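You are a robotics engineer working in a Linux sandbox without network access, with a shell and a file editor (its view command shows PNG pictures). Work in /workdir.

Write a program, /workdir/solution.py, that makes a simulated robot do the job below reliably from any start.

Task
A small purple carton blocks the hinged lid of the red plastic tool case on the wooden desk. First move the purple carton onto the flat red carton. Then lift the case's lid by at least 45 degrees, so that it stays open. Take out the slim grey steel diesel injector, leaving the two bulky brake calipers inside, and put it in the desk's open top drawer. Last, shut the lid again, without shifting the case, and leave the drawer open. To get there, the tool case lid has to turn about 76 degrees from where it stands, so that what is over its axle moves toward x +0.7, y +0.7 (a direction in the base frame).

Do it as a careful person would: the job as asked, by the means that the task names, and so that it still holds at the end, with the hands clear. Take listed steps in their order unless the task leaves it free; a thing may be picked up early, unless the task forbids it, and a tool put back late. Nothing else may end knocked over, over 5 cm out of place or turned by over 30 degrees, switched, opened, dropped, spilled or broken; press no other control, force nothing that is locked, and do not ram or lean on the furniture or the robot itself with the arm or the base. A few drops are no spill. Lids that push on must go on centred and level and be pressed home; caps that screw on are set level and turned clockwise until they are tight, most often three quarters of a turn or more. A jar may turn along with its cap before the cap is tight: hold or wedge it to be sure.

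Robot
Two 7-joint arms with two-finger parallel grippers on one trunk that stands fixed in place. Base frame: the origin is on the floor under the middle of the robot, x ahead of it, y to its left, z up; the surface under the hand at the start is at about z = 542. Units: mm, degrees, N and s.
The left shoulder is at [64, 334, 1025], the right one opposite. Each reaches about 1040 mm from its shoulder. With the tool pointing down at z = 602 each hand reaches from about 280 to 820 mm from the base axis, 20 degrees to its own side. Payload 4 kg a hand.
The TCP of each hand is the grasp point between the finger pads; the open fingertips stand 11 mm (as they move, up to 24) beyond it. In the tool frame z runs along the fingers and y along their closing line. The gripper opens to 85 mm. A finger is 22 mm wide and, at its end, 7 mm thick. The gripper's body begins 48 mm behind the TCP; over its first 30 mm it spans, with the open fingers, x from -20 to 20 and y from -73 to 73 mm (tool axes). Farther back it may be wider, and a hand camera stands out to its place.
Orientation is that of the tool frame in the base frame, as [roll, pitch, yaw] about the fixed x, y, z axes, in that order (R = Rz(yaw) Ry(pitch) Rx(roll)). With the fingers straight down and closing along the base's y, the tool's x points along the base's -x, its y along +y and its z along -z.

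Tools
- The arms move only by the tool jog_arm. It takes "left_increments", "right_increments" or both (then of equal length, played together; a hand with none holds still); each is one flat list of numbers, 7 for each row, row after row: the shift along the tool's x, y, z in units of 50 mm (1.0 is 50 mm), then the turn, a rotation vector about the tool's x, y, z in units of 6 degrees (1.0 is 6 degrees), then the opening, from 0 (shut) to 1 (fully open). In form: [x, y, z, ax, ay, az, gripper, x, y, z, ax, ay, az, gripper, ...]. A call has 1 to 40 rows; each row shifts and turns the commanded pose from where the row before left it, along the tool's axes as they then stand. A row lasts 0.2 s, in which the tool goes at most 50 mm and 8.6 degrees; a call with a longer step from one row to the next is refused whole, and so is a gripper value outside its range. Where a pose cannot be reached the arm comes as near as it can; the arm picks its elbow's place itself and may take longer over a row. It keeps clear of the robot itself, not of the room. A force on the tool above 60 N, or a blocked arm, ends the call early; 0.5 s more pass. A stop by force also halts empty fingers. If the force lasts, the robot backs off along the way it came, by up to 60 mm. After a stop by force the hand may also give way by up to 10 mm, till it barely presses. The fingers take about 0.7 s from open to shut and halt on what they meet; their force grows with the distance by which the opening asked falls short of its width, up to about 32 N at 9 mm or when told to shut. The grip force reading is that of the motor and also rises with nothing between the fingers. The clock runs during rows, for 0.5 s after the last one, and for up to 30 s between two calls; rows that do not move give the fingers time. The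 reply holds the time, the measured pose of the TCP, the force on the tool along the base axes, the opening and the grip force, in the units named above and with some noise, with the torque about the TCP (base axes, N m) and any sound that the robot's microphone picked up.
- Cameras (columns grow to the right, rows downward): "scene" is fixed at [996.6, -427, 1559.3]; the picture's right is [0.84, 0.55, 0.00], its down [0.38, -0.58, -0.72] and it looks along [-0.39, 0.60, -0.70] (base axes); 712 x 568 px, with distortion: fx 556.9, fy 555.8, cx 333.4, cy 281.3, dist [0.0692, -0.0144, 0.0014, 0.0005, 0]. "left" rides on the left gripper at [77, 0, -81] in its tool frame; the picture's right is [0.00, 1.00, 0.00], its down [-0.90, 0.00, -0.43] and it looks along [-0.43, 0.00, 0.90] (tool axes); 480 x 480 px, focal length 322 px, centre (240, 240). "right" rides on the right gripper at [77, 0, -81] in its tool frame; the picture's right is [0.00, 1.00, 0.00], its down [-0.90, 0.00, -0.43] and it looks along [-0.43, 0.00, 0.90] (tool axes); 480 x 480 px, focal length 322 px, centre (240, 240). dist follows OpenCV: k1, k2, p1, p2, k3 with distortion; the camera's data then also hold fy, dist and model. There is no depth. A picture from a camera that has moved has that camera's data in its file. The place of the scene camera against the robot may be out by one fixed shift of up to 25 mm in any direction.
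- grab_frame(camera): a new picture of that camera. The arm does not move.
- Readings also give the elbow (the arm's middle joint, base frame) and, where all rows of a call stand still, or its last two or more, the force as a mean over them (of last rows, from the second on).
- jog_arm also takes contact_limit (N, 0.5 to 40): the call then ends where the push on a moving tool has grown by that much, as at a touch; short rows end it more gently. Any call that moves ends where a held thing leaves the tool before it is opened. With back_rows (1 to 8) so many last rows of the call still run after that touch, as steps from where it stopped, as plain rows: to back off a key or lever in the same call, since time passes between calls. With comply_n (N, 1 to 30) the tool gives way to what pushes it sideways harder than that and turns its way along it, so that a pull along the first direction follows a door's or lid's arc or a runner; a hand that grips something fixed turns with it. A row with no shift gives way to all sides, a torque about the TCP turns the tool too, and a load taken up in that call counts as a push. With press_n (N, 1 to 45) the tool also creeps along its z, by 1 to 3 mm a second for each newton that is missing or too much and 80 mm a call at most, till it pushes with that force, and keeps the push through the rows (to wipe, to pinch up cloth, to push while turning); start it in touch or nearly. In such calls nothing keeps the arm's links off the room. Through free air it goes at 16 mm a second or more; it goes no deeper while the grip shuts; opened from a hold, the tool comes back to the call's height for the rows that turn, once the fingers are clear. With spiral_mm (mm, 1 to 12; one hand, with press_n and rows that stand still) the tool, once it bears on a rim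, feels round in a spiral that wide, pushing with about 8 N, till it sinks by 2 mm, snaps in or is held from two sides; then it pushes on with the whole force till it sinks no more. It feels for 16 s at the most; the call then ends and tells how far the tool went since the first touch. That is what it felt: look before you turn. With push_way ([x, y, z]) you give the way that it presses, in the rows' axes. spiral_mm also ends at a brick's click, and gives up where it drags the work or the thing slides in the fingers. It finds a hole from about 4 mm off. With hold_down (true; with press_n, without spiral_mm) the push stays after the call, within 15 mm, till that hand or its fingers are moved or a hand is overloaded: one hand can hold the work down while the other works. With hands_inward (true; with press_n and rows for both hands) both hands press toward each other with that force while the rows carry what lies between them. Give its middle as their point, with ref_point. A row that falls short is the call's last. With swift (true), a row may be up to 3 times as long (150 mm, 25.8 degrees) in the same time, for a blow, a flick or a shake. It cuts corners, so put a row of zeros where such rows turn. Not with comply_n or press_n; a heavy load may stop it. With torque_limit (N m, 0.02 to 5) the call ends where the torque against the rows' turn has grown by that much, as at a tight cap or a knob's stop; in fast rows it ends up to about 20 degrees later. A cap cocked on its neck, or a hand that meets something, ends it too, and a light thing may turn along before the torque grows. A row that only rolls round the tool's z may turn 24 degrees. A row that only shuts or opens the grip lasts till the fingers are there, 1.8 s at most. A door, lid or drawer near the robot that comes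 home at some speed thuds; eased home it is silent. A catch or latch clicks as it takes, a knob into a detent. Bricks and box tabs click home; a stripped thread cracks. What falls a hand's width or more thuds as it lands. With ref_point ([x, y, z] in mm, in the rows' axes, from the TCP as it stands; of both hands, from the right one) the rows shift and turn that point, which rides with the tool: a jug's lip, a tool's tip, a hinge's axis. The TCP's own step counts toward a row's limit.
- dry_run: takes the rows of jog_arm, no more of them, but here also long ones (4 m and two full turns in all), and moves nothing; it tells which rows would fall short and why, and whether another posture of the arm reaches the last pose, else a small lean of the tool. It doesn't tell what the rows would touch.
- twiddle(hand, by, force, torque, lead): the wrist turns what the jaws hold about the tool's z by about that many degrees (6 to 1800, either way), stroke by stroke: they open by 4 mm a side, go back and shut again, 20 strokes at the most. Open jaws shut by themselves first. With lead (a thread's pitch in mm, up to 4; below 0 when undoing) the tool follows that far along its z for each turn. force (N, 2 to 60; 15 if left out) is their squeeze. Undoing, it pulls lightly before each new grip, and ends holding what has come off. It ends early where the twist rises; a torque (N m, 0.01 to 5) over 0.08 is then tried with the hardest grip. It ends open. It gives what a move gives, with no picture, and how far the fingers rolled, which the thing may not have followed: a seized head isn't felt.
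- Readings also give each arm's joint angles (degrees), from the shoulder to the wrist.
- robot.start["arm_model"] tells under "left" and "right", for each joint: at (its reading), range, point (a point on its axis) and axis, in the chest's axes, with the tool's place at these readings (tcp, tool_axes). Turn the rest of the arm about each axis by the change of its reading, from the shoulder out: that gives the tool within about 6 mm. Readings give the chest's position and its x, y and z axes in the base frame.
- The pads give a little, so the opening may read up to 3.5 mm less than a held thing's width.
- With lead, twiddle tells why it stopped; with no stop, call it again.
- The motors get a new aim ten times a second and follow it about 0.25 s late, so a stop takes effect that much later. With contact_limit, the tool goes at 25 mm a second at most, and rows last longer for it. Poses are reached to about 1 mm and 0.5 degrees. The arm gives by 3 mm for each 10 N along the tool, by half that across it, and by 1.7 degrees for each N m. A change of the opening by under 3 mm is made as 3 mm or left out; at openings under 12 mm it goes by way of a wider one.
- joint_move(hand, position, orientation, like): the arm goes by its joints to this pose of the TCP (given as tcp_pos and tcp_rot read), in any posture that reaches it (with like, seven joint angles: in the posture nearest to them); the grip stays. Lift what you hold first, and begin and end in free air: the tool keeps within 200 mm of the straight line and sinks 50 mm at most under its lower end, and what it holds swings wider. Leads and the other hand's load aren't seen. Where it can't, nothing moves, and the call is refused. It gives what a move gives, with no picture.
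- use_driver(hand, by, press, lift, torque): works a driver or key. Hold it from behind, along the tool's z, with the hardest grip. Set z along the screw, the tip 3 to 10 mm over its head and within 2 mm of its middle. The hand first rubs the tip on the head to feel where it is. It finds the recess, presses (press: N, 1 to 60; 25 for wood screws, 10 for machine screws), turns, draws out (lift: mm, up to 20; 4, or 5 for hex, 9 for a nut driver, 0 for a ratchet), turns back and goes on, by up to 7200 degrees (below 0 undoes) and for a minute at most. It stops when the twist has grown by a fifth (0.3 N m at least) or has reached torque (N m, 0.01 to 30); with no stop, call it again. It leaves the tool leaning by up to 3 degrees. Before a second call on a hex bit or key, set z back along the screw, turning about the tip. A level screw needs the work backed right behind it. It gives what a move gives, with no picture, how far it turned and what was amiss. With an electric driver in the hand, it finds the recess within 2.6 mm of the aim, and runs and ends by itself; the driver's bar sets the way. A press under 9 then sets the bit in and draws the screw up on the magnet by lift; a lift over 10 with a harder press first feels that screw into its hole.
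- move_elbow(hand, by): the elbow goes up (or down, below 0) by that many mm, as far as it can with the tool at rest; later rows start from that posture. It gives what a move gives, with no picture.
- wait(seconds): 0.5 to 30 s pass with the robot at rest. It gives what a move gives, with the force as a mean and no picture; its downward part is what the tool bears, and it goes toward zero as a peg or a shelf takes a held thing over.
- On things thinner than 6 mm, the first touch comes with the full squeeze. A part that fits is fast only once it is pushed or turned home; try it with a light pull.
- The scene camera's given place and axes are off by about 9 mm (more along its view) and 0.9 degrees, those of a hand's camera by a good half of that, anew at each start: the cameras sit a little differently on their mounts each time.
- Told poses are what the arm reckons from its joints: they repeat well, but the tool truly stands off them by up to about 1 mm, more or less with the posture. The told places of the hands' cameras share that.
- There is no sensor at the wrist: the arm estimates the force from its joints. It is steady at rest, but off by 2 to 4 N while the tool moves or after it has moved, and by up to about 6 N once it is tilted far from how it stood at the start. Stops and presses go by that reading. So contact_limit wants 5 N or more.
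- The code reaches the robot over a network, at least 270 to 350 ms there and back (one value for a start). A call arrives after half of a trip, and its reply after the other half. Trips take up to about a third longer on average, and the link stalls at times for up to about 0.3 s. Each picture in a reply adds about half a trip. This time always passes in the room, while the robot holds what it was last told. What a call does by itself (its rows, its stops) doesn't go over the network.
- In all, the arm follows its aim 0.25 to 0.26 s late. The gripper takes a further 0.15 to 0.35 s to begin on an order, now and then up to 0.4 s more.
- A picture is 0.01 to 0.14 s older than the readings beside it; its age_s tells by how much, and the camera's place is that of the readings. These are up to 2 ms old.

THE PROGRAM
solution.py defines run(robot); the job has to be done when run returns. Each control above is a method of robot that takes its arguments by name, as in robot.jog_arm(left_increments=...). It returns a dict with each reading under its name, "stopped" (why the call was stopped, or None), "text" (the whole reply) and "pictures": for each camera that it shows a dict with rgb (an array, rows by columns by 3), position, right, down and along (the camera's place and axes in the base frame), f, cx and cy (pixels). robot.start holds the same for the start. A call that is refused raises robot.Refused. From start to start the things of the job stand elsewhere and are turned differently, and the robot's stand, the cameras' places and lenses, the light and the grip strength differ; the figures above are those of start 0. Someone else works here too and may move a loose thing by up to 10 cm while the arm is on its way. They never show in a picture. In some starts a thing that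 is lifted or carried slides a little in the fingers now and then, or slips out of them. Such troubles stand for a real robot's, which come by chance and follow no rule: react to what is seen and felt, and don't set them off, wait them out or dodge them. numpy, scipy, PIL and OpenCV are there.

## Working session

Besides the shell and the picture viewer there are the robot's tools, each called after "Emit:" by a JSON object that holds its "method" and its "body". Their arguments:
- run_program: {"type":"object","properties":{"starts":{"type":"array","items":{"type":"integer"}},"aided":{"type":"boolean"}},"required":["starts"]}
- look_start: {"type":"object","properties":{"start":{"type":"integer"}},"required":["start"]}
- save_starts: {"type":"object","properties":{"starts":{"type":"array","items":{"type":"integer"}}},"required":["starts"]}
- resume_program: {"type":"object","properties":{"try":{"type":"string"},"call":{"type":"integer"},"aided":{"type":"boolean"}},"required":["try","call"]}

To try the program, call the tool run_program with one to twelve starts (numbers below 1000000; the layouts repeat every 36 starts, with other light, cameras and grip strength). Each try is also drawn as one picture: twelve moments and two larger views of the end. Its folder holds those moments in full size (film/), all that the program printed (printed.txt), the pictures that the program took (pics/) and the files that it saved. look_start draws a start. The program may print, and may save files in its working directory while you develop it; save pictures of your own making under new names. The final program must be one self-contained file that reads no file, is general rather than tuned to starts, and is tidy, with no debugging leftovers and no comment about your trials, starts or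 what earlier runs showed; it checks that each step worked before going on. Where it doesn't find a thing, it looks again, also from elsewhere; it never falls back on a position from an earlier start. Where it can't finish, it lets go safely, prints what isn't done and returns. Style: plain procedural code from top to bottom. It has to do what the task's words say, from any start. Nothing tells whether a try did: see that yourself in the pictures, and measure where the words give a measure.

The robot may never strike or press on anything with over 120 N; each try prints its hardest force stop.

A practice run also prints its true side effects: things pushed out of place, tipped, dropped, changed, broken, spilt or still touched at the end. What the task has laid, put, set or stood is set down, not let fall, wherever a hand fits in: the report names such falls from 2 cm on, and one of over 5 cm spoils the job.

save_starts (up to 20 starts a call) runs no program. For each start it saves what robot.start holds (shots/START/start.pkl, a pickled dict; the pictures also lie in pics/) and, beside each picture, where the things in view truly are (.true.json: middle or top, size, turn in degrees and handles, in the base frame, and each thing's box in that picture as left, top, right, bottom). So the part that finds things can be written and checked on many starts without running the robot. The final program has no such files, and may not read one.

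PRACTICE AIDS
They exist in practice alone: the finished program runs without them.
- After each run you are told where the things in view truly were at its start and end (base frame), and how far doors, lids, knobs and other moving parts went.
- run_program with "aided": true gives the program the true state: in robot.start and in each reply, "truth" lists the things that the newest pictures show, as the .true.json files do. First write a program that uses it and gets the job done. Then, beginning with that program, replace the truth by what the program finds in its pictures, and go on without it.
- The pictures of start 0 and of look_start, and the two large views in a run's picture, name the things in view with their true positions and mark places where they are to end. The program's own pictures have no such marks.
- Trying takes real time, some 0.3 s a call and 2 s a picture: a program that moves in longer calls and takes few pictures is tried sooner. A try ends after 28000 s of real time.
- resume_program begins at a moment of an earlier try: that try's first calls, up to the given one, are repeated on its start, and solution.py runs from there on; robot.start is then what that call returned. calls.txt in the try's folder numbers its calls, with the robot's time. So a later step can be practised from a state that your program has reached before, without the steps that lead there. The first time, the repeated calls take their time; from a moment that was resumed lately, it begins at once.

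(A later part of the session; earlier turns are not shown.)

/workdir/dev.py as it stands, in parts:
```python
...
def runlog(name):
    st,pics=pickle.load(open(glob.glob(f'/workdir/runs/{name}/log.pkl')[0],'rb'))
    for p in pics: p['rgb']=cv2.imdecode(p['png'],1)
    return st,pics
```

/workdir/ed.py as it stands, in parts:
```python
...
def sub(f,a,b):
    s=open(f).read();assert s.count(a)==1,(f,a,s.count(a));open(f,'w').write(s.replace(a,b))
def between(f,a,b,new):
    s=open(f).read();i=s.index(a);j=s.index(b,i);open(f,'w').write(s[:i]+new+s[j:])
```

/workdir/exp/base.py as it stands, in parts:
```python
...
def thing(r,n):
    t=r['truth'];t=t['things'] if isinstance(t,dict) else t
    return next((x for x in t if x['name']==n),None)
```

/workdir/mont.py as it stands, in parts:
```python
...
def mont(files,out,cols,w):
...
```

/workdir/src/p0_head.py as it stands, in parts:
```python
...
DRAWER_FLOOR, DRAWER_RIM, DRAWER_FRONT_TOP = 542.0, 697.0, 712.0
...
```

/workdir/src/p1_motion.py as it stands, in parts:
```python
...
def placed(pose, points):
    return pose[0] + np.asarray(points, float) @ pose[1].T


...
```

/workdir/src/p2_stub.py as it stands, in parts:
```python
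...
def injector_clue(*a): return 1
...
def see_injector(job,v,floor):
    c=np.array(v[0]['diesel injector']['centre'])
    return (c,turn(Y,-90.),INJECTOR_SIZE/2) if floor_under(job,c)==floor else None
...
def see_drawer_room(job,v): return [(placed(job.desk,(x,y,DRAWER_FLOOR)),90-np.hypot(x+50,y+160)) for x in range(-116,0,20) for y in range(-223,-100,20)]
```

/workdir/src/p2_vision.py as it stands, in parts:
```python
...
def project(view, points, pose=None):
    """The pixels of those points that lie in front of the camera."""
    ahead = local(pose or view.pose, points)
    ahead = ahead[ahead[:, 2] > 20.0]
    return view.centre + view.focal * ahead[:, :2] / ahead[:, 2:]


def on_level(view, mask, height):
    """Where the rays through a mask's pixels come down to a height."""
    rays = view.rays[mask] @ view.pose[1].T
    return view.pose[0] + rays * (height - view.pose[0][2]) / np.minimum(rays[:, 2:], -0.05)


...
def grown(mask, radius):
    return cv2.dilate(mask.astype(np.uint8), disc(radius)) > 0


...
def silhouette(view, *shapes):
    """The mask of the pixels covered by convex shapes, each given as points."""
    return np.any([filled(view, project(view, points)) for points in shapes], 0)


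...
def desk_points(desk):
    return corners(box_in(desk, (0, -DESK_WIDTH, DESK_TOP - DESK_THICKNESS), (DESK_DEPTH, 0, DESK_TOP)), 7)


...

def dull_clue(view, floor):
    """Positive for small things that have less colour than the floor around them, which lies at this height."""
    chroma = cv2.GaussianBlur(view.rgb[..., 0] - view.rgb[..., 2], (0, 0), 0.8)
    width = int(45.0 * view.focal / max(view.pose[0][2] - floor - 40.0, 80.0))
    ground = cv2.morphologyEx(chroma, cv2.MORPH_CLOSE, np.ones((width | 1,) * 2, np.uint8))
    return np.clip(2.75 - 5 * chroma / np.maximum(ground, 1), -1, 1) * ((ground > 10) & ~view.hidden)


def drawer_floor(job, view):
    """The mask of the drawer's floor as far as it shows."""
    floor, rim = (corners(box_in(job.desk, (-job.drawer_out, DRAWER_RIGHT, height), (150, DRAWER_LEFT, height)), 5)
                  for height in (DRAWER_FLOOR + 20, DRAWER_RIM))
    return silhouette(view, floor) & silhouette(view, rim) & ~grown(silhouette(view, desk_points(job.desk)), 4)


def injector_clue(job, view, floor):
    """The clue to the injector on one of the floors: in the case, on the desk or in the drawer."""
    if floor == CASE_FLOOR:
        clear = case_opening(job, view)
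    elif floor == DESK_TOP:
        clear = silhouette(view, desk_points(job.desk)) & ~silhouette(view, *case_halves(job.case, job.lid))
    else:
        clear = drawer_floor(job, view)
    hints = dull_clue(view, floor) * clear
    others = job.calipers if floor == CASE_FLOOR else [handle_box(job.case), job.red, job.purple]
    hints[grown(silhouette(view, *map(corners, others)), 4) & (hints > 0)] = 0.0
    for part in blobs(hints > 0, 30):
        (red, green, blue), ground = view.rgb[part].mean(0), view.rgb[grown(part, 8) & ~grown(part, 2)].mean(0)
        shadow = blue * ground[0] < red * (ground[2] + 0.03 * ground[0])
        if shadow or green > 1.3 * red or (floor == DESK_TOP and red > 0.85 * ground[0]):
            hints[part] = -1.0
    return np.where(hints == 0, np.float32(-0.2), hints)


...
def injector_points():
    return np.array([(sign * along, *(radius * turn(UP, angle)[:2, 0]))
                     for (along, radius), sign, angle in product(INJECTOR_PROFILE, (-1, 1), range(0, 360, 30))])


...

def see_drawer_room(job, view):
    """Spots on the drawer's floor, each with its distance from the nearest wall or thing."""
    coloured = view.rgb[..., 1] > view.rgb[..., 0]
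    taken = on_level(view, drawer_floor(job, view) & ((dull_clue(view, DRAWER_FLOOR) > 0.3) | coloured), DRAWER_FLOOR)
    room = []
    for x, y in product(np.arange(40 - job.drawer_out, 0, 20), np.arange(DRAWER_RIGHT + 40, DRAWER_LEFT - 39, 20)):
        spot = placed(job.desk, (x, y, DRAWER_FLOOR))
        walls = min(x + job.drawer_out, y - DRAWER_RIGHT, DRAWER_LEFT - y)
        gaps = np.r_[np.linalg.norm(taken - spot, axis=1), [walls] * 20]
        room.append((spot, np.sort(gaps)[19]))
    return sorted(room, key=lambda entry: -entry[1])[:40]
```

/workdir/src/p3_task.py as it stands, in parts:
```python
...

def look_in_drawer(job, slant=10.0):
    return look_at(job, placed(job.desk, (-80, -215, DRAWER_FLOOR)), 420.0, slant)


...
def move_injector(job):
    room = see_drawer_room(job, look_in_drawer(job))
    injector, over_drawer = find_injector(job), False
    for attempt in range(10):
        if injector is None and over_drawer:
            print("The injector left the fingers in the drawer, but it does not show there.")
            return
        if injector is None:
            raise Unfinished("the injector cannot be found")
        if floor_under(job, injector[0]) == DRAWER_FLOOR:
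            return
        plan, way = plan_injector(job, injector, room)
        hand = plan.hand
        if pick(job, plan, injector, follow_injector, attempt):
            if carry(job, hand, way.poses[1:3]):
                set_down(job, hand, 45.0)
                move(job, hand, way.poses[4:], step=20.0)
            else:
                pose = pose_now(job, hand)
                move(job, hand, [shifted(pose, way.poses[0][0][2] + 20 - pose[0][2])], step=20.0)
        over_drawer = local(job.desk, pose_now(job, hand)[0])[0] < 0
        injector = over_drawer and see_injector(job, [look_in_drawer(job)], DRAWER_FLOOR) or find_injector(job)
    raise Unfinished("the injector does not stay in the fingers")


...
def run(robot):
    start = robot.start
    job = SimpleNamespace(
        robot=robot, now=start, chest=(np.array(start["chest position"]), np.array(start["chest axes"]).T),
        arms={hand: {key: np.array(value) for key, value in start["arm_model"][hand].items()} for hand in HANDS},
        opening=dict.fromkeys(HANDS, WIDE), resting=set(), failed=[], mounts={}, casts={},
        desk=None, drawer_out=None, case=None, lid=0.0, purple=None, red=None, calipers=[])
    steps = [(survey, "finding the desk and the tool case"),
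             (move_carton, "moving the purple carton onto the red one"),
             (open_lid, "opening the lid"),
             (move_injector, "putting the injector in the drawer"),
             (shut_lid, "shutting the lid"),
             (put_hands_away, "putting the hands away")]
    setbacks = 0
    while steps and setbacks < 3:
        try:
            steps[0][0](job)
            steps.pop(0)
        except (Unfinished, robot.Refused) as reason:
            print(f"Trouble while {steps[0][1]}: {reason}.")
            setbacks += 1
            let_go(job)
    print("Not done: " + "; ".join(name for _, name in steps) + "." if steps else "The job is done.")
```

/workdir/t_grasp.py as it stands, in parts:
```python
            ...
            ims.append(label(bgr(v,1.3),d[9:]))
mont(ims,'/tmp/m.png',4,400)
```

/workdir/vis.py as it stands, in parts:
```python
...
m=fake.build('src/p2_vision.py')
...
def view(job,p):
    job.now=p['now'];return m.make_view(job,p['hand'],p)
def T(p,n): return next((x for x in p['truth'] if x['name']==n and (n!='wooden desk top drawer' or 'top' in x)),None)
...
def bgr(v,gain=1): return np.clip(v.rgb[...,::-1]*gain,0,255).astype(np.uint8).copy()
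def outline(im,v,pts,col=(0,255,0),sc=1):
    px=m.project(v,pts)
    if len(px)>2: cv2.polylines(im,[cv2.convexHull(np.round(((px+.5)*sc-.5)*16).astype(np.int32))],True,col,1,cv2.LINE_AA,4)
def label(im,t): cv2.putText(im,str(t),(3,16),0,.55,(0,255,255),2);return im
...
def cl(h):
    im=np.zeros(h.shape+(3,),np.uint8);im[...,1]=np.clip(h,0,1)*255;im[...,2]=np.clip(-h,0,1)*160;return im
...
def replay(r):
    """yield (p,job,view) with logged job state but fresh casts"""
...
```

```bash
cd /workdir && cat vis.py; cat t_all.py; cat ed.py; cat mkresume.py; cat src/p2_stub.py; ls runs | tr '\n' ' '
```

```text
"""Offline access to the vision code."""
import types,glob,numpy as np,cv2,time,sys
np.set_printoptions(suppress=True,linewidth=200)
from dev import *
import fake
m=fake.build('src/p2_vision.py')
def newjob(st):
    return types.SimpleNamespace(now=st,mounts={},casts={},failed=[],desk=None,drawer_out=None,case=None,lid=0.,purple=None,red=None,calipers=[],opening=dict.fromkeys(m.HANDS,85.))
def view(job,p):
    job.now=p['now'];return m.make_view(job,p['hand'],p)
def T(p,n): return next((x for x in p['truth'] if x['name']==n and (n!='wooden desk top drawer' or 'top' in x)),None)
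def truecase(p):
    l=T(p,'tool case lid');return np.array(l['pivot']),m.turn(m.UP,m.bearing(l['axis'])-90)
def truedesk(p):
    A=truecase(p)[1];return np.array(T(p,'wooden desk top drawer')['top'])*[1,1,0]+A@[18,235,0],A
def classes(v):
    im=np.zeros((480,480,3),np.uint8)
    for k,c in(('glare',(255,255,255)),('red',(0,0,255)),('brown',(0,80,160)),('wood',(80,220,240)),('purple',(255,0,128))): im[getattr(v,k)]=c
    im[v.hidden]=(0,100,0);return im
def bgr(v,gain=1): return np.clip(v.rgb[...,::-1]*gain,0,255).astype(np.uint8).copy()
def outline(im,v,pts,col=(0,255,0),sc=1):
    px=m.project(v,pts)
    if len(px)>2: cv2.polylines(im,[cv2.convexHull(np.round(((px+.5)*sc-.5)*16).astype(np.int32))],True,col,1,cv2.LINE_AA,4)
def label(im,t): cv2.putText(im,str(t),(3,16),0,.55,(0,255,255),2);return im
RUNS=[d[5:] for d in sorted(glob.glob('runs/010_*')+glob.glob('runs/012_*'))]
def setup(r):
    st,pics=runlog(r);job=newjob(st)
    vs=[m.make_view(job,h,st['pictures'][h]) for h in m.HANDS]
    job.desk=m.see_desk(job,vs);job.drawer_out=m.see_drawer(job,vs);job.case=m.see_case(job,vs)
    for h in m.HANDS:
        P=[p for p in pics if 'calibrate' in p['tag'] and p['hand']==h]
        if P:
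            job.lid=P[0]['job']['lid']
            if not m.fit_mount(job,h,[view(job,p) for p in P]): print('mount failed',r,h)
    job.lid=0.
    return job,pics
def boxerr(b,t,per):
    if b is None or t is None: return 'seen %s truth %s'%(b is not None,t is not None)
    return np.r_[b[0]-t['centre'],m.wrapped(m.bearing(b[1][:,0])-t['yaw'],per)].round(1)

def at(p):
    """job and view as they were at a logged picture"""
    job=types.SimpleNamespace(**p['job']);job.mounts=dict(job.mounts)
    return job,view(job,p)
def cl(h):
    im=np.zeros(h.shape+(3,),np.uint8);im[...,1]=np.clip(h,0,1)*255;im[...,2]=np.clip(-h,0,1)*160;return im
def truejob(n):
    st=load(n);th=truth(n);p={'truth':list(th.values())}
    job=newjob(st);job.chest=(np.array(st["chest position"]), np.array(st["chest axes"]).T);job.resting=set()
    job.arms={hand: {key: np.array(value) for key, value in st["arm_model"][hand].items()} for hand in m.HANDS}
    job.case=truecase(p);job.desk=truedesk(p);job.drawer_out=222.;job.mounts={h:np.zeros(6) for h in m.HANDS}
    r=th['box of piston rings'];job.red=(np.array(r['centre']),m.turn(m.UP,r['yaw']),m.RED_SIZE/2)
    r=th['box of stem seals'];job.purple0=(np.array(r['centre']),m.turn(m.UP,r['yaw']),m.PURPLE_SIZE/2)
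    job.purple=(job.red[0]+[0,0,42.5],*job.purple0[1:])
    return job

def replay(r):
    """yield (p,job,view) with logged job state but fresh casts"""
    st,pics=runlog(r);j=newjob(st)
    for h in m.HANDS: m.make_view(j,h,st['pictures'][h])
    def get(p):
        job=types.SimpleNamespace(**p['job']);job.mounts=dict(job.mounts);job.casts=j.casts
        return job,view(job,p)
    return pics,get
from vis import *
pat=sys.argv[1:] or ['01[0234]_*']
runs=[d[5:] for q in pat for d in sorted(glob.glob('runs/'+q))]
AG=[];_a=m.agreement
def ag(*a):
    r=_a(*a);AG.append(float(r));return r
m.agreement=ag
for r in runs:
    st,pics=runlog(r);job=newjob(st);out=[]
    vs=[m.make_view(job,h,st['pictures'][h]) for h in m.HANDS];p0={'truth':st['truth']}
    tc,td=truecase(p0),truedesk(p0)
    AG.clear();job.desk=m.see_desk(job,vs);a=max(AG);AG.clear();job.drawer_out=m.see_drawer(job,vs);b=max(AG);AG.clear();job.case=m.see_case(job,vs)
    out.append('sv %.2f %.2f %.2f %d'%(a,b,max(AG),np.linalg.norm(job.desk[0]-td[0])))
    for h in m.HANDS:
        P=[p for p in pics if 'calibrate' in p['tag'] and p['hand']==h][:3]
        if P:
            job.lid=P[0]['job']['lid'];AG.clear();ok=m.fit_mount(job,h,[view(job,p) for p in P]);out.append('cal%s %.2f %.1f'%('' if ok else 'FAIL',min(AG),np.linalg.norm(job.case[0]-tc[0])))
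    job.desk=td;job.drawer_out=222.;E={}
    def note(k,e): E.setdefault(k,[]).append((99 if e is None else e,max(AG) if AG else 0,p['n']))
    for p in pics[:70]:
        J=p['job'];job.lid=J['lid'];job.red=J['red'];job.purple=J['purple'];job.calipers=J['calipers'];v=view(job,p);tag=p['tag']
        def err(b,t): return None if b is None else np.linalg.norm(b[0]-t['centre'])
        t=T(p,'box of stem seals');AG.clear()
        cen=lambda t:t and len(m.project(v,np.array([t['centre']]))) and np.abs(m.project(v,np.array([t['centre']]))-240).max()<130
        if 'move_carton' in tag and ('locate' in tag or 'pick' in tag) and 'calib' not in tag and job.red and cen(t):
            b=m.see_purple(job,v);note('pur',err(b,t))
            if b: note('pyaw',abs(m.wrapped(m.bearing(b[1][:,0])-t['yaw'],180)))
        t=T(p,'box of piston rings');AG.clear()
        if 'locate' in tag and 'move_carton' in tag and cen(t): note('red',err(m.see_red(job,v),t))
        if 'place_carton' in tag: note('inpl',0 if m.red_in_place(job,v) else None)
        t=T(p,'tool case lid');AG.clear()
        if 'measure_lid' in tag: a=m.see_lid(job,v);note('lid',None if a is None else abs(a-t['now']))
        t=T(p,'diesel injector');AG.clear()
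        if 'move_injector' in tag and cen(t) and 'calib' not in tag:
            fl=m.floor_under(job,np.array(t['centre']))
            if 'pick' in tag and t.get('tilt',0)<5: note('fol',err(m.follow_injector(job,v,m.injector_box((*t['centre'][:2],0,0),fl)),t))
            elif 'pick' not in tag:
                if fl==m.CASE_FLOOR: job.calipers=m.see_calipers(job,v)
                note('inj%d'%fl,err(m.see_injector(job,[v],fl),t))
    print(r[2:3]+r[9:],*out,*['%s %.1f/%.2f%s'%(k,max(e)[0],min(x[1] for x in e),'@%d'%max(e)[2] if max(e)[0]>6 else '') for k,e in E.items() if k!='inpl' or max(e)[0]],flush=True)
H,M,V,T='src/p0_head.py','src/p1_motion.py','src/p2_vision.py','src/p3_task.py'
def sub(f,a,b):
    s=open(f).read();assert s.count(a)==1,(f,a,s.count(a));open(f,'w').write(s.replace(a,b))
def between(f,a,b,new):
    s=open(f).read();i=s.index(a);j=s.index(b,i);open(f,'w').write(s[:i]+new+s[j:])
"""mkresume.py run call first_step : solution.py that goes on from a logged job state"""
import sys,pickle,base64,os
from dev import runlog
os.system('./build.sh real')
st,pics=runlog(sys.argv[1]);j=next(p for p in pics if p['n']>int(sys.argv[2]))['job']
j={k:v for k,v in j.items() if k not in('opening',)};j['laid']=True
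import numpy as np
j['arms']={h:{k:np.array(v) for k,v in st['arm_model'][h].items()} for h in('left','right')}
s=open('solution.py').read()
s=s.replace("    setbacks = 0\n","    import pickle,base64;vars(job).update(pickle.loads(base64.b64decode(%r)));job.opening={h:float(round(start[h+'_opening'])) for h in HANDS};steps=steps[%s:]\n    setbacks = 0\n"%(base64.b64encode(pickle.dumps(j)),sys.argv[3]))
s=s.replace('start["arm_model"][hand].items()','{}.items()')
open('solution.py','w').write(s)
def picture(job,hand): return {t['name']:t for t in job.robot.grab_frame(camera=hand)['truth']}
def _case(t): l=t['tool case lid'];return np.array(l['pivot']),turn(UP,bearing(l['axis'])-90)
def see_desk(job,v): A=_case(v[0])[1];return np.array(v[0]['wooden desk top drawer']['top'])*[1,1,0]+A@[18,235,0],A
def see_drawer(job,v): return 216.
def see_case(job,v): return _case(v[0])
def fit_mount(job,h,v): job.mounts[h]=0;return True
def see_lid(job,v): return v['tool case lid']['now']
def _b(t,s): return np.array(t['centre'],float),turn(UP,t['yaw']),s/2
def see_purple(job,v,near=None): return _b(v['box of stem seals'],PURPLE_SIZE)
def see_red(job,v): return _b(v['box of piston rings'],RED_SIZE)
def red_in_place(job,v): return True
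def see_calipers(job,v): return [box_in((placed(job.case,(*c,-54)),job.case[1]),*p) for c in((-75,68),(-85,-73)) for p in CALIPER_PARTS]
def blobs(a,b): return [1]
def injector_clue(*a): return 1
def floor_under(job, point):
    x, y, _ = local(job.case, point)
    if point[2] < DRAWER_RIM: return DRAWER_FLOOR
    return CASE_FLOOR if -CASE_DEPTH < x < 0 and abs(y) < CASE_HALF_WIDTH else DESK_TOP
def see_injector(job,v,floor):
    c=np.array(v[0]['diesel injector']['centre'])
    return (c,turn(Y,-90.),INJECTOR_SIZE/2) if floor_under(job,c)==floor else None
def follow_injector(job,v,near): return near
def see_drawer_room(job,v): return [(placed(job.desk,(x,y,DRAWER_FLOOR)),90-np.hypot(x+50,y+160)) for x in range(-116,0,20) for y in range(-223,-100,20)]
003_start2 004_start2 005_start2 006_start2 007_start2 008_start2 009_start0 009_start5 010_start0 010_start5 011_start2 012_start37 012_start40 012_start46 012_start47 012_start51 012_start56 012_start57 012_start58 012_start59 012_start60 012_start64 012_start70 013_start2 013_start28 013_start47 014_start101 014_start103 014_start107 014_start75 014_start78 014_start79 014_start80 014_start81 014_start84 014_start85 014_start86 014_start88 015_start79 016_start79 020_start101 020_start118 020_start124 020_start130 020_start131 020_start134 020_start136 020_start143 020_start147 020_start157 020_start79 020_start81 021_start0 021_start1 021_start17 021_start18 021_start19 021_start20 021_start24 021_start25 021_start27 021_start30 021_start4 021_start5 022_start15 022_start21 022_start22 022_start28 022_start29 022_start32 022_start33 022_start34 022_start37 022_start46 022_start7 022_start8 023_start7 024_start15 025_start15 026_start108 026_start109 026_start110 026_start111 026_start112 026_start113 026_start114 026_start115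 026_start116 026_start117 026_start119 026_start120 
```

```bash
cd /workdir && cp -r src src_bak4 && export OMP_NUM_THREADS=1 && cat > t_fp.py <<'E'
from vis import *
import os
ims=[]
for d in sorted(glob.glob('runs/02[0126]_*')):
    r=d[5:]
    if not os.path.exists(d+'/log.pkl'): continue
    pics,get=replay(r)
    P=[p for p in pics if 'look_in_drawer' in p['tag']]
    if not P: continue
    job,v=get(P[0])
    b=m.see_injector(job,[v],m.DRAWER_FLOOR)
    h=m.injector_clue(job,v,m.DRAWER_FLOOR)
    im=bgr(v,1.3)
    if b: outline(im,v,m.placed(b,m.injector_points()))
    print(r,len(P),b and b[0].round(),flush=True)
    ims.append(label(im,r[1:3]+'_'+r[9:]+(' FP' if b else '')))
mont(ims,'/tmp/m.png',8,240)
E
python3 t_fp.py
```

```text
020_start101 2 [569. -68. 582.]
020_start118 2 None
020_start124 2 None
020_start130 2 [ 673. -104.  582.]
020_start131 2 None
020_start134 2 None
020_start136 2 None
020_start143 2 None
020_start147 2 None
020_start157 2 None
020_start79 2 [859. -27. 573.]
020_start81 2 None
021_start0 4 None
021_start1 2 None
021_start17 2 None
021_start18 2 None
021_start19 2 None
021_start20 2 None
021_start24 4 None
021_start25 2 None
021_start27 2 None
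021_start30 2 None
021_start4 3 None
021_start5 3 None
022_start15 3 None
022_start21 2 None
022_start22 2 None
022_start28 2 None
022_start29 2 None
022_start32 2 [ 532. -104.  582.]
022_start33 2 None
022_start34 2 None
022_start37 2 None
022_start46 2 [ 306. -444.  581.]
022_start7 2 None
022_start8 3 [ 459. -499.  582.]
026_start108 2 None
026_start109 2 None
026_start110 2 None
026_start111 2 None
026_start112 2 None
026_start113 2 [ 531. -103.  582.]
026_start114 2 None
026_start116 2 [ 460. -500.  582.]
026_start117 2 [567. -71. 582.]
026_start119 2 None
026_start120 2 None
```

View /tmp/m.png

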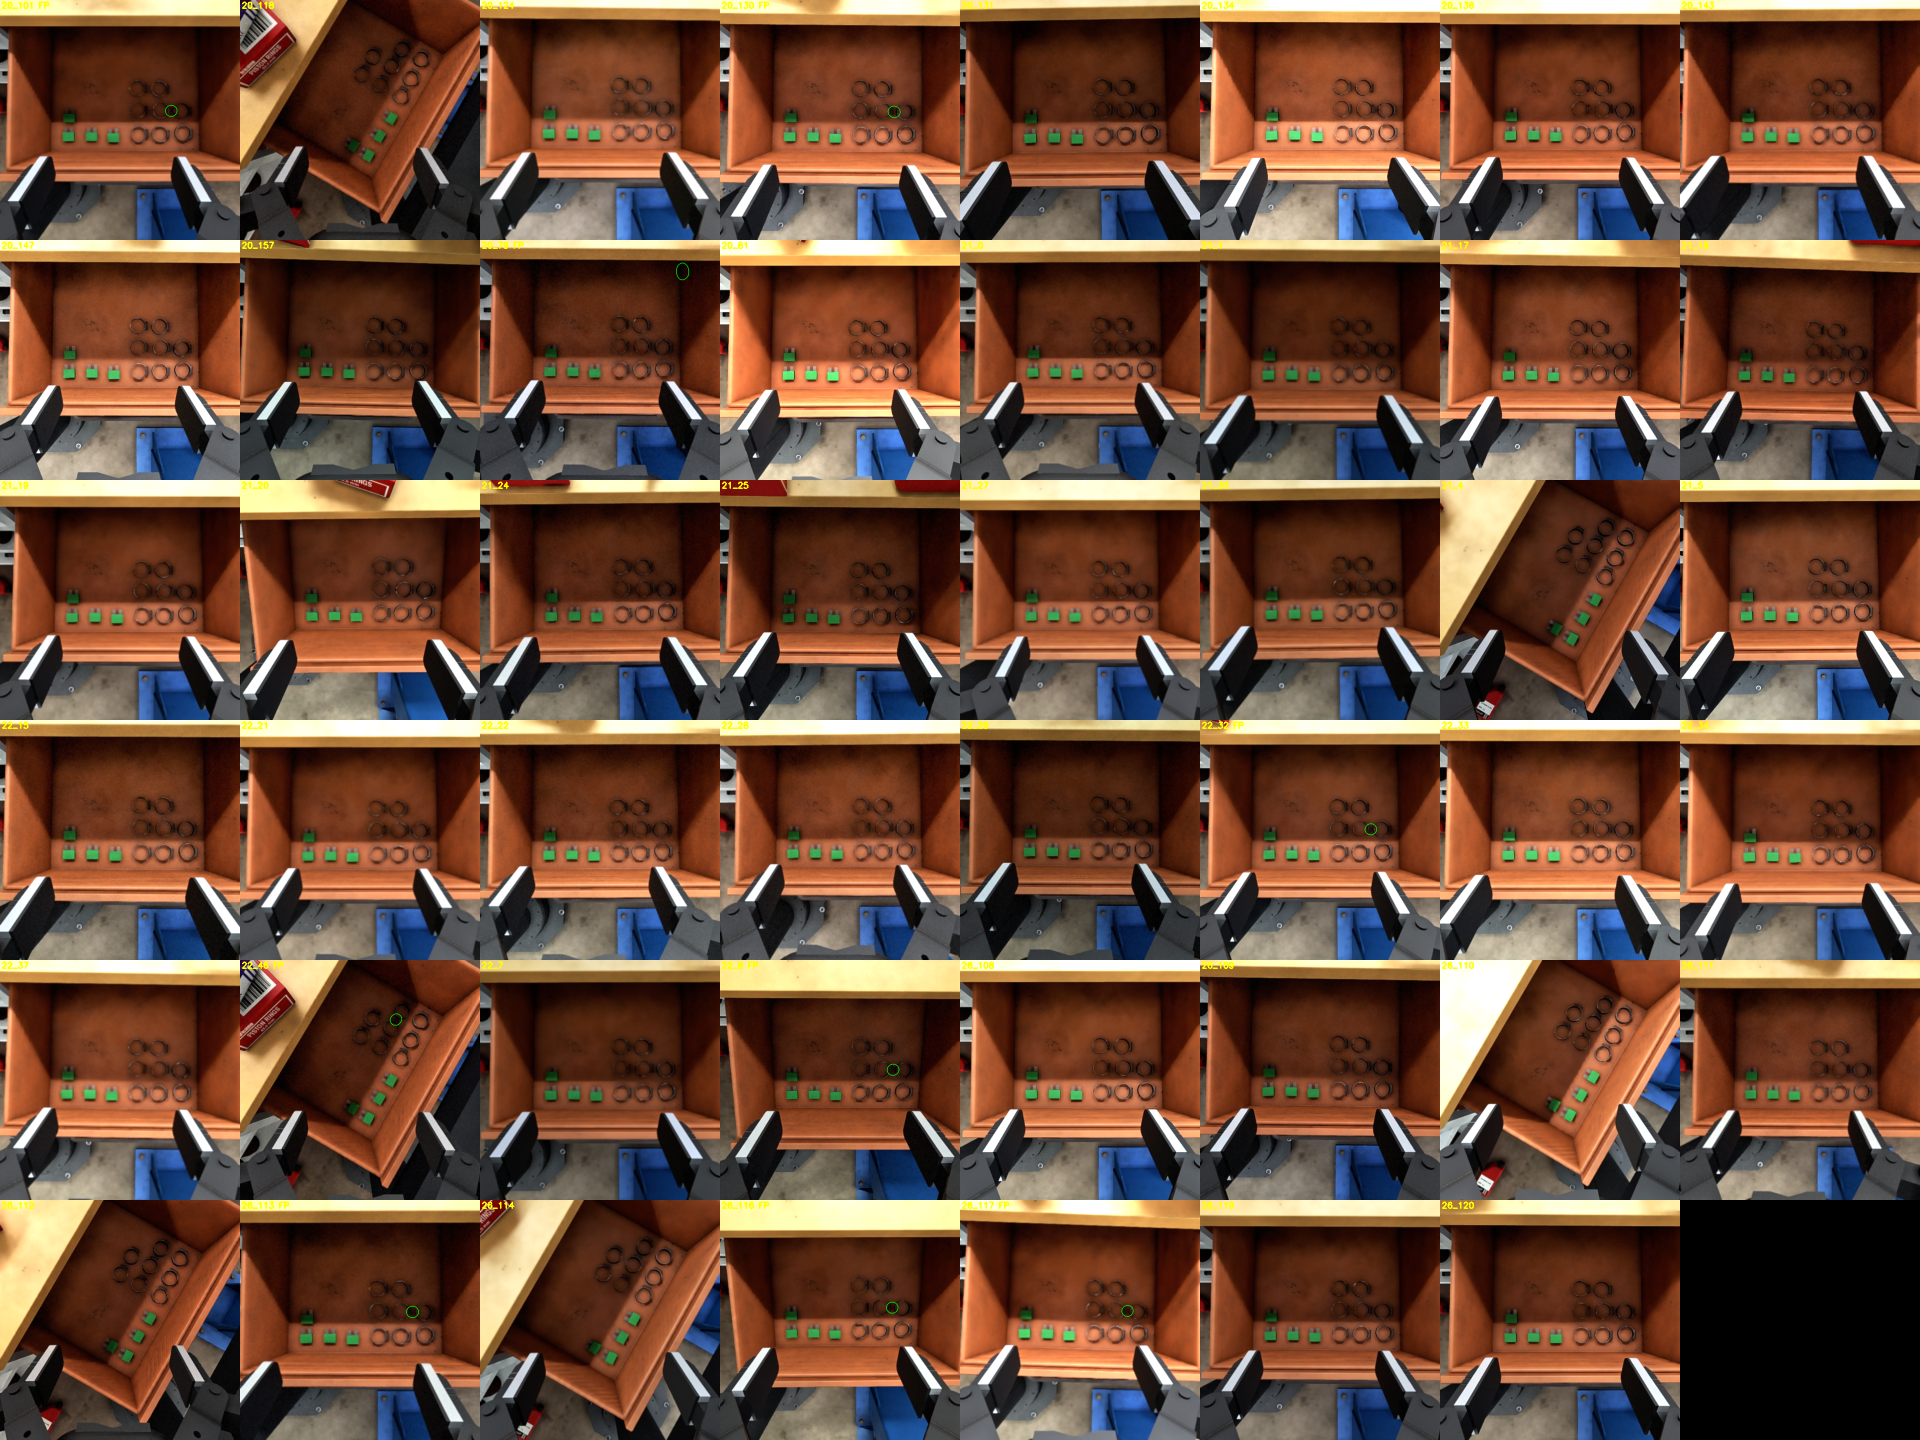

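```bash
cd /workdir && export OMP_NUM_THREADS=1 && python3 - <<'E'
from ed import *
between(V,'def see_drawer_room(job, view):','    room = []\n','''def drawer_room(job):
    """Spots on the drawer's floor, each with its distance from the nearest wall or thing."""
''')
sub(V,'np.linalg.norm(taken - spot, axis=1)','np.linalg.norm(job.clutter - spot, axis=1)')
sub(V,'def injector_clue(job, view, floor):','''def see_clutter(job, view):
    """Points of the drawer's floor that are covered by things."""
    coloured = view.rgb[..., 1] > view.rgb[..., 0]
    return on_level(view, drawer_floor(job, view) & ((dull_clue(view, DRAWER_FLOOR) > 0.3) | coloured), DRAWER_FLOOR)


def clutter_mask(job, view):
    """The pixels at and around what lay in the drawer from the first."""
    rows, columns = view.hidden.shape
    counts = np.histogram2d(*project(view, job.clutter).T[::-1], (np.arange(rows + 1), np.arange(columns + 1)))[0]
    return grown(counts > 0, 4)


def injector_clue(job, view, floor):''')
sub(V,'''    return np.where(hints == 0, np.float32(-0.2), hints)
''','''    hints[hints == 0] = -0.2
    if floor == DRAWER_FLOOR:
        hints[clutter_mask(job, view) & (hints > 0)] = 0.0
    return hints
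''')
sub(T,'''    room = see_drawer_room(job, look_in_drawer(job))
''','''    if job.clutter is None:
        job.clutter = see_clutter(job, look_in_drawer(job))
    room = drawer_room(job)
''')
sub(T,'red=None, calipers=[])','red=None, calipers=[], clutter=None)')
sub('src/p2_stub.py','def see_drawer_room(job,v):','def see_clutter(job,v): return np.zeros((0,3))\ndef drawer_room(job):')
E
cat > t_fp.py <<'E'
from vis import *
import os
ims=[]
AG=[];_a=m.agreement
def ag(*a):
    r=_a(*a);AG.append(float(r));return r
m.agreement=ag
for d in sorted(glob.glob('runs/02[0126]_*')):
    r=d[5:]
    if not os.path.exists(d+'/log.pkl'): continue
    pics,get=replay(r)
    P=[p for p in pics if 'look_in_drawer' in p['tag']]
    if not P: continue
    job,v=get(P[0]);c=m.see_clutter(job,v);out=[]
    for p in P[1:]:
        job,v=get(p);job.clutter=c;AG.clear()
        b=m.see_injector(job,[v],m.DRAWER_FLOOR);t=T(p,'diesel injector');a=max(AG or [0])
        ind=t and t['centre'][2]<690
        im=bgr(v,1.3)
        if b: outline(im,v,m.placed(b,m.injector_points()))
        # the same view with the true injector masked out
        a2=None
        if ind:
            pts=np.array(t['centre'])+np.array([(x,y,z) for x in(-45,45) for y in(-45,45) for z in(-40,40)])
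            hole=m.silhouette(v,pts);ic=m.injector_clue
            m.injector_clue=lambda *x:np.where(hole,np.float32(-1),ic(*x));AG.clear()
            b2=m.see_injector(job,[v],m.DRAWER_FLOOR);a2=round(max(AG or [0]),2);m.injector_clue=ic
            if b2: outline(im,v,m.placed(b2,m.injector_points()),(0,0,255))
        out.append('%s ag %.2f err %s rest %s |'%('in' if ind else 'OUT',a,b and t and round(np.linalg.norm(b[0]-t['centre'])),a2))
        if (not b) or not ind or a2>.5: ims+= [label(im,r[1:3]+'_'+r[9:]),cl(m.injector_clue(job,v,m.DRAWER_FLOOR))]
    print(r,*out,flush=True)
mont(ims,'/tmp/m.png',6,320)
E
python3 t_fp.py
```

```text
020_start101 in ag 0.96 err 2 rest 0 |
020_start118 in ag 0.97 err 1 rest 0 |
020_start124 in ag 0.97 err 3 rest 0 |
020_start130 in ag 0.97 err 3 rest 0 |
020_start131 in ag 0.97 err 2 rest 0 |
020_start134 in ag 0.98 err 3 rest 0 |
020_start136 in ag 0.98 err 1 rest 0 |
020_start143 in ag 0.98 err 2 rest 0 |
020_start147 in ag 0.97 err 1 rest 0 |
020_start157 in ag 0.97 err 2 rest 0 |
020_start79 in ag 0.96 err 3 rest 0.0 |
020_start81 in ag 0.98 err 4 rest 0 |
021_start0 in ag 0.00 err None rest 0 | in ag 0.00 err None rest 0 | in ag 0.80 err 119 rest 0.8 |
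021_start1 in ag 0.97 err 16 rest 0 |
021_start17 in ag 0.98 err 15 rest 0 |
021_start18 in ag 0.96 err 1 rest 0 |
021_start19 in ag 0.97 err 18 rest 0 |
021_start20 in ag 0.97 err 2 rest 0 |
021_start24 OUT ag 0.00 err None rest None | OUT ag 0.00 err None rest None | in ag 0.97 err 14 rest 0 |
021_start25 in ag 0.96 err 0 rest 0 |
021_start27 in ag 0.98 err 6 rest 0 |
021_start30 in ag 0.96 err 6 rest 0 |
021_start4 OUT ag 0.00 err None rest None | in ag 0.99 err 3 rest 0 |
021_start5 OUT ag 0.00 err None rest None | in ag 0.97 err 2 rest 0 |
022_start15 OUT ag 0.00 err None rest None | OUT ag 0.00 err None rest None |
022_start21 in ag 0.97 err 17 rest 0 |
022_start22 OUT ag 0.00 err None rest None |
022_start28 in ag 0.97 err 16 rest 0 |
022_start29 in ag 0.97 err 16 rest 0 |
022_start32 in ag 0.97 err 2 rest 0 |
022_start33 in ag 0.98 err 12 rest 0 |
022_start34 in ag 0.97 err 18 rest 0 |
022_start37 in ag 0.96 err 9 rest 0 |
022_start46 in ag 0.91 err 4 rest 0 |
022_start7 in ag 0.96 err 15 rest 0 |
022_start8 OUT ag 0.00 err None rest None | OUT ag 0.00 err None rest None |
026_start108 in ag 0.95 err 1 rest 0 |
026_start109 in ag 0.99 err 1 rest 0.2 |
026_start110 in ag 0.97 err 1 rest 0 |
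026_start111 in ag 0.98 err 2 rest 0 |
026_start112 in ag 0.98 err 3 rest 0 |
026_start113 in ag 0.95 err 2 rest 0 |
026_start114 in ag 0.97 err 1 rest 0 |
026_start116 OUT ag 0.00 err None rest None |
026_start117 in ag 0.99 err 1 rest 0 |
026_start119 in ag 0.97 err 1 rest 0 |
026_start120 in ag 0.96 err 1 rest 0 |
```

View /tmp/m.png

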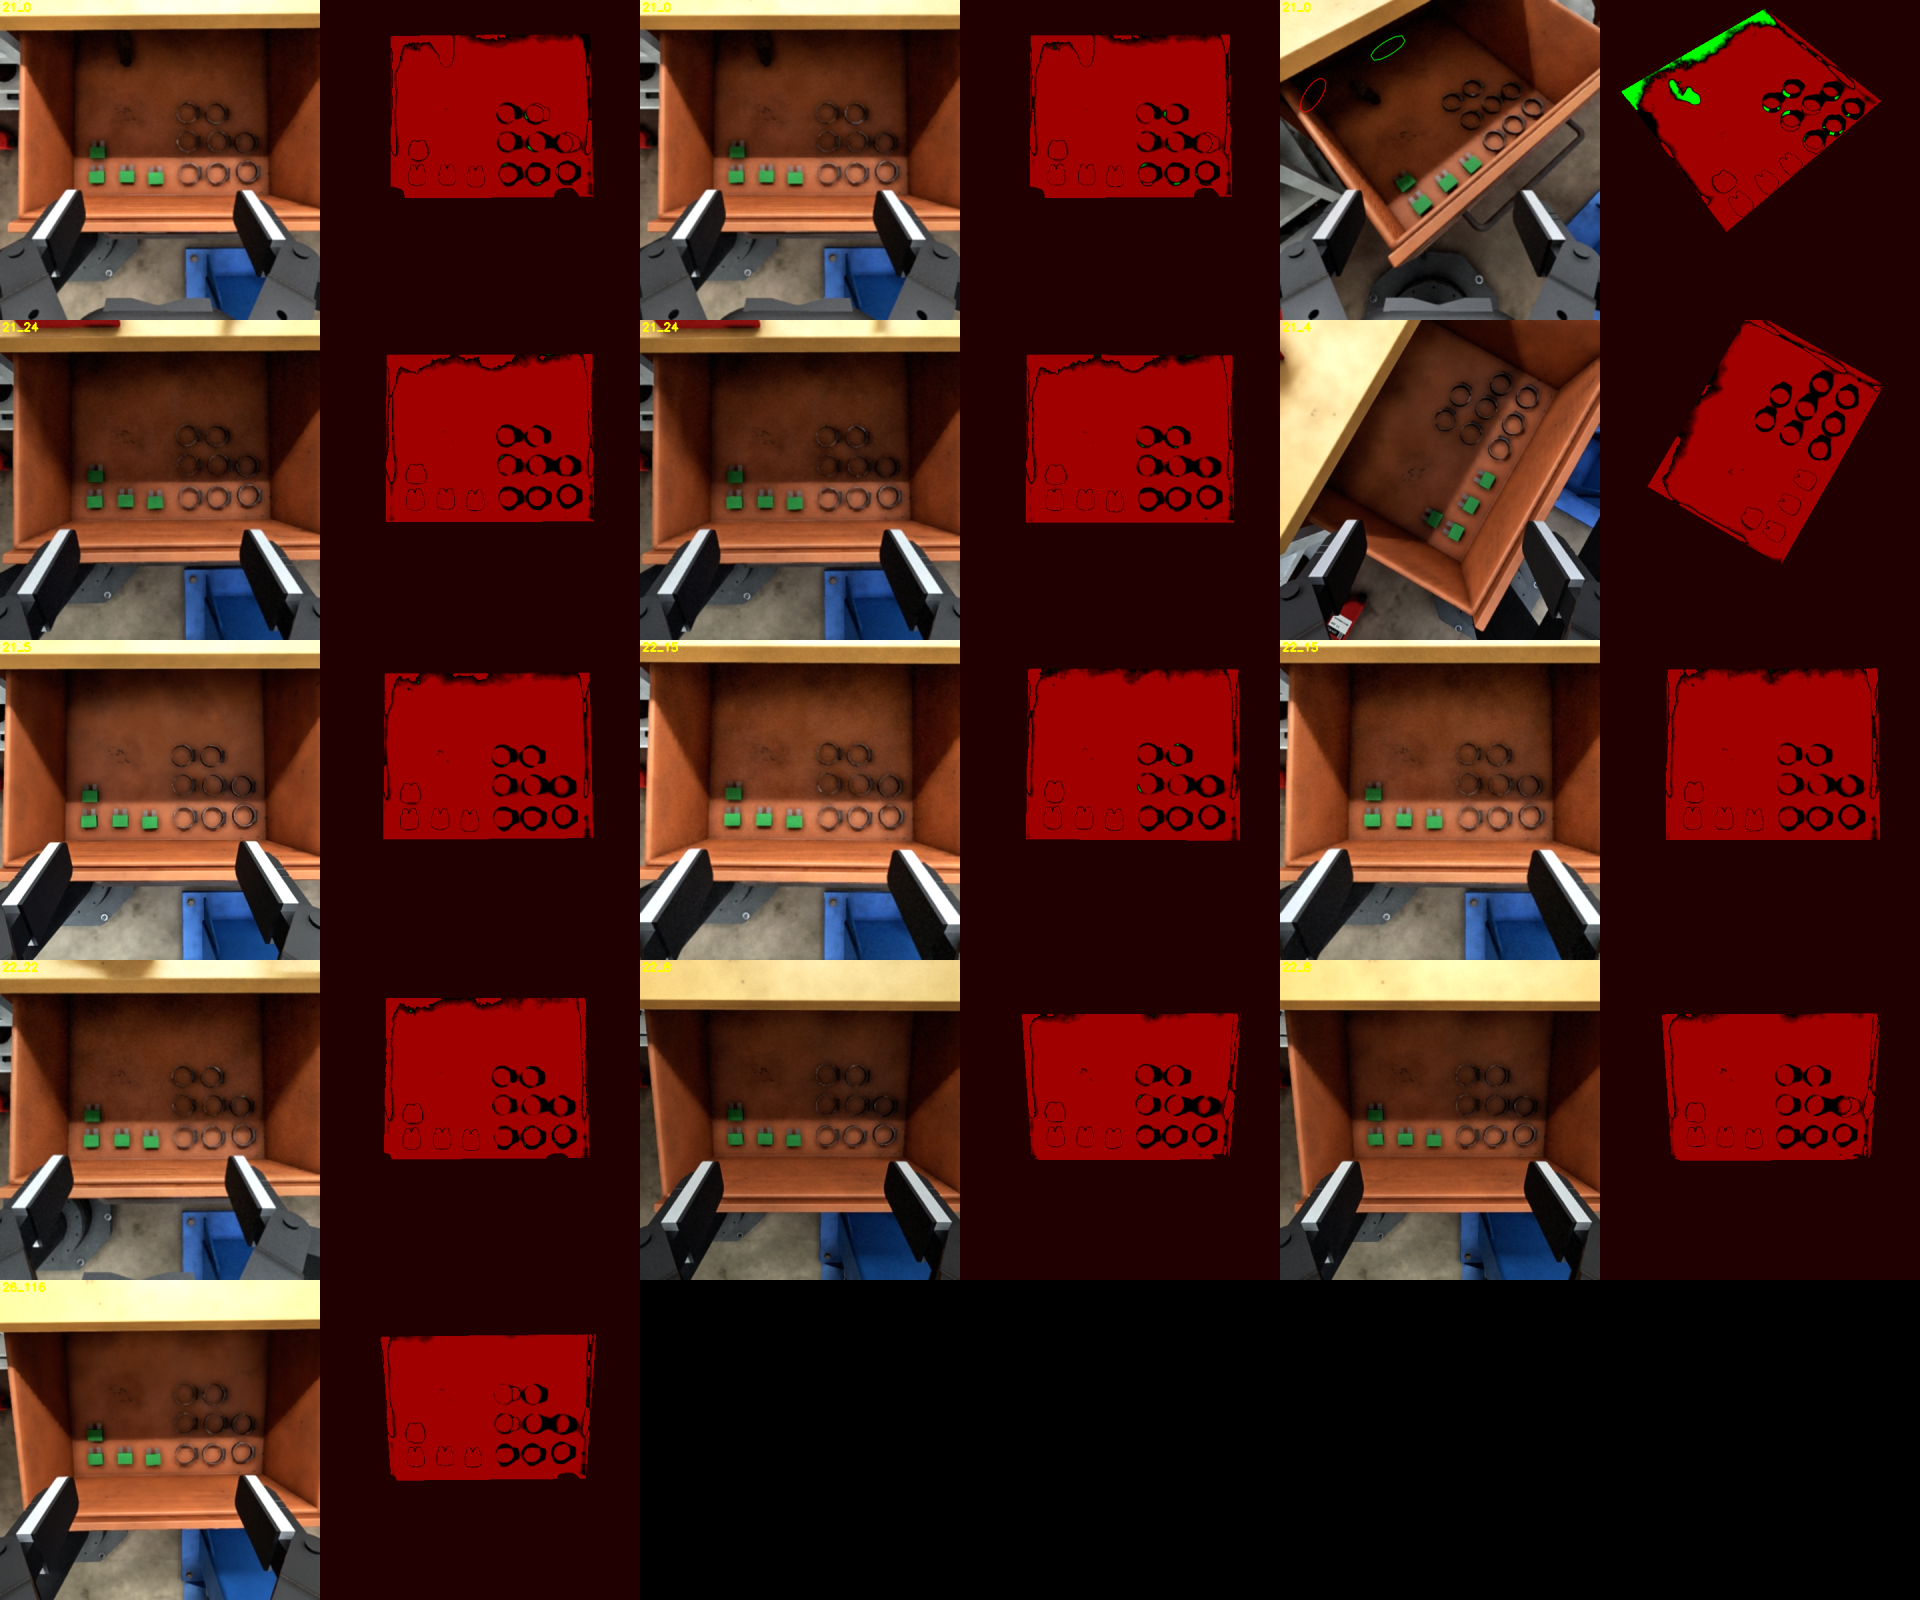

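```bash
cd /workdir && export OMP_NUM_THREADS=1 && python3 - <<'E'
from ed import *
sub(V,'def dull_clue(view, floor):','def dull_clue(job, view, floor):')
sub(V,'''    width = int(45.0''','''    if floor == DRAWER_FLOOR:
        chroma[grown(silhouette(view, desk_points(job.desk)), 6)] = 0.0
    width = int(45.0''')
sub(V,'dull_clue(view, DRAWER_FLOOR) > 0.3','dull_clue(job, view, DRAWER_FLOOR) > 0.3')
sub(V,'dull_clue(view, floor) * clear','dull_clue(job, view, floor) * clear')
E
sed -i 's/if (not b) or not ind or a2>.5:/if (ind and not b) or (a2 or 0)>.3 or (not ind and a>.3) or r=="021_start0":/' t_fp.py; python3 t_fp.py
```

```text
020_start101 in ag 0.96 err 2 rest 0 |
020_start118 in ag 0.97 err 1 rest 0 |
020_start124 in ag 0.97 err 3 rest 0 |
020_start130 in ag 0.97 err 3 rest 0 |
020_start131 in ag 0.97 err 2 rest 0 |
020_start134 in ag 0.98 err 3 rest 0 |
020_start136 in ag 0.98 err 1 rest 0 |
020_start143 in ag 0.98 err 2 rest 0 |
020_start147 in ag 0.97 err 1 rest 0 |
020_start157 in ag 0.97 err 2 rest 0 |
020_start79 in ag 0.96 err 3 rest 0.0 |
020_start81 in ag 0.98 err 4 rest 0 |
021_start0 in ag 0.85 err 24 rest 0 | in ag 0.84 err 40 rest 0 | in ag 0.83 err 4 rest 0.84 |
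021_start1 in ag 0.97 err 16 rest 0 |
021_start17 in ag 0.98 err 15 rest 0 |
021_start18 in ag 0.96 err 1 rest 0 |
021_start19 in ag 0.97 err 18 rest 0 |
021_start20 in ag 0.97 err 2 rest 0 |
021_start24 OUT ag 0.00 err None rest None | OUT ag 0.00 err None rest None | in ag 0.97 err 14 rest 0 |
021_start25 in ag 0.96 err 0 rest 0 |
021_start27 in ag 0.98 err 6 rest 0 |
021_start30 in ag 0.96 err 6 rest 0 |
021_start4 OUT ag 0.00 err None rest None | in ag 0.99 err 3 rest 0 |
021_start5 OUT ag 0.00 err None rest None | in ag 0.97 err 2 rest 0 |
022_start15 OUT ag 0.00 err None rest None | OUT ag 0.00 err None rest None |
022_start21 in ag 0.97 err 17 rest 0 |
022_start22 OUT ag 0.00 err None rest None |
022_start28 in ag 0.97 err 16 rest 0 |
022_start29 in ag 0.97 err 16 rest 0 |
022_start32 in ag 0.97 err 2 rest 0 |
022_start33 in ag 0.98 err 12 rest 0 |
022_start34 in ag 0.97 err 18 rest 0 |
022_start37 in ag 0.96 err 9 rest 0 |
022_start46 in ag 0.91 err 4 rest 0 |
022_start7 in ag 0.96 err 15 rest 0 |
022_start8 OUT ag 0.00 err None rest None | OUT ag 0.00 err None rest None |
026_start108 in ag 0.95 err 1 rest 0 |
026_start109 in ag 0.99 err 1 rest 0 |
026_start110 in ag 0.97 err 0 rest 0 |
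026_start111 in ag 0.98 err 2 rest 0 |
026_start112 in ag 0.98 err 3 rest 0 |
026_start113 in ag 0.95 err 2 rest 0 |
026_start114 in ag 0.96 err 1 rest 0 |
026_start116 OUT ag 0.00 err None rest None |
026_start117 in ag 0.99 err 1 rest 0 |
026_start119 in ag 0.97 err 1 rest 0 |
026_start120 in ag 0.96 err 1 rest 0 |
```

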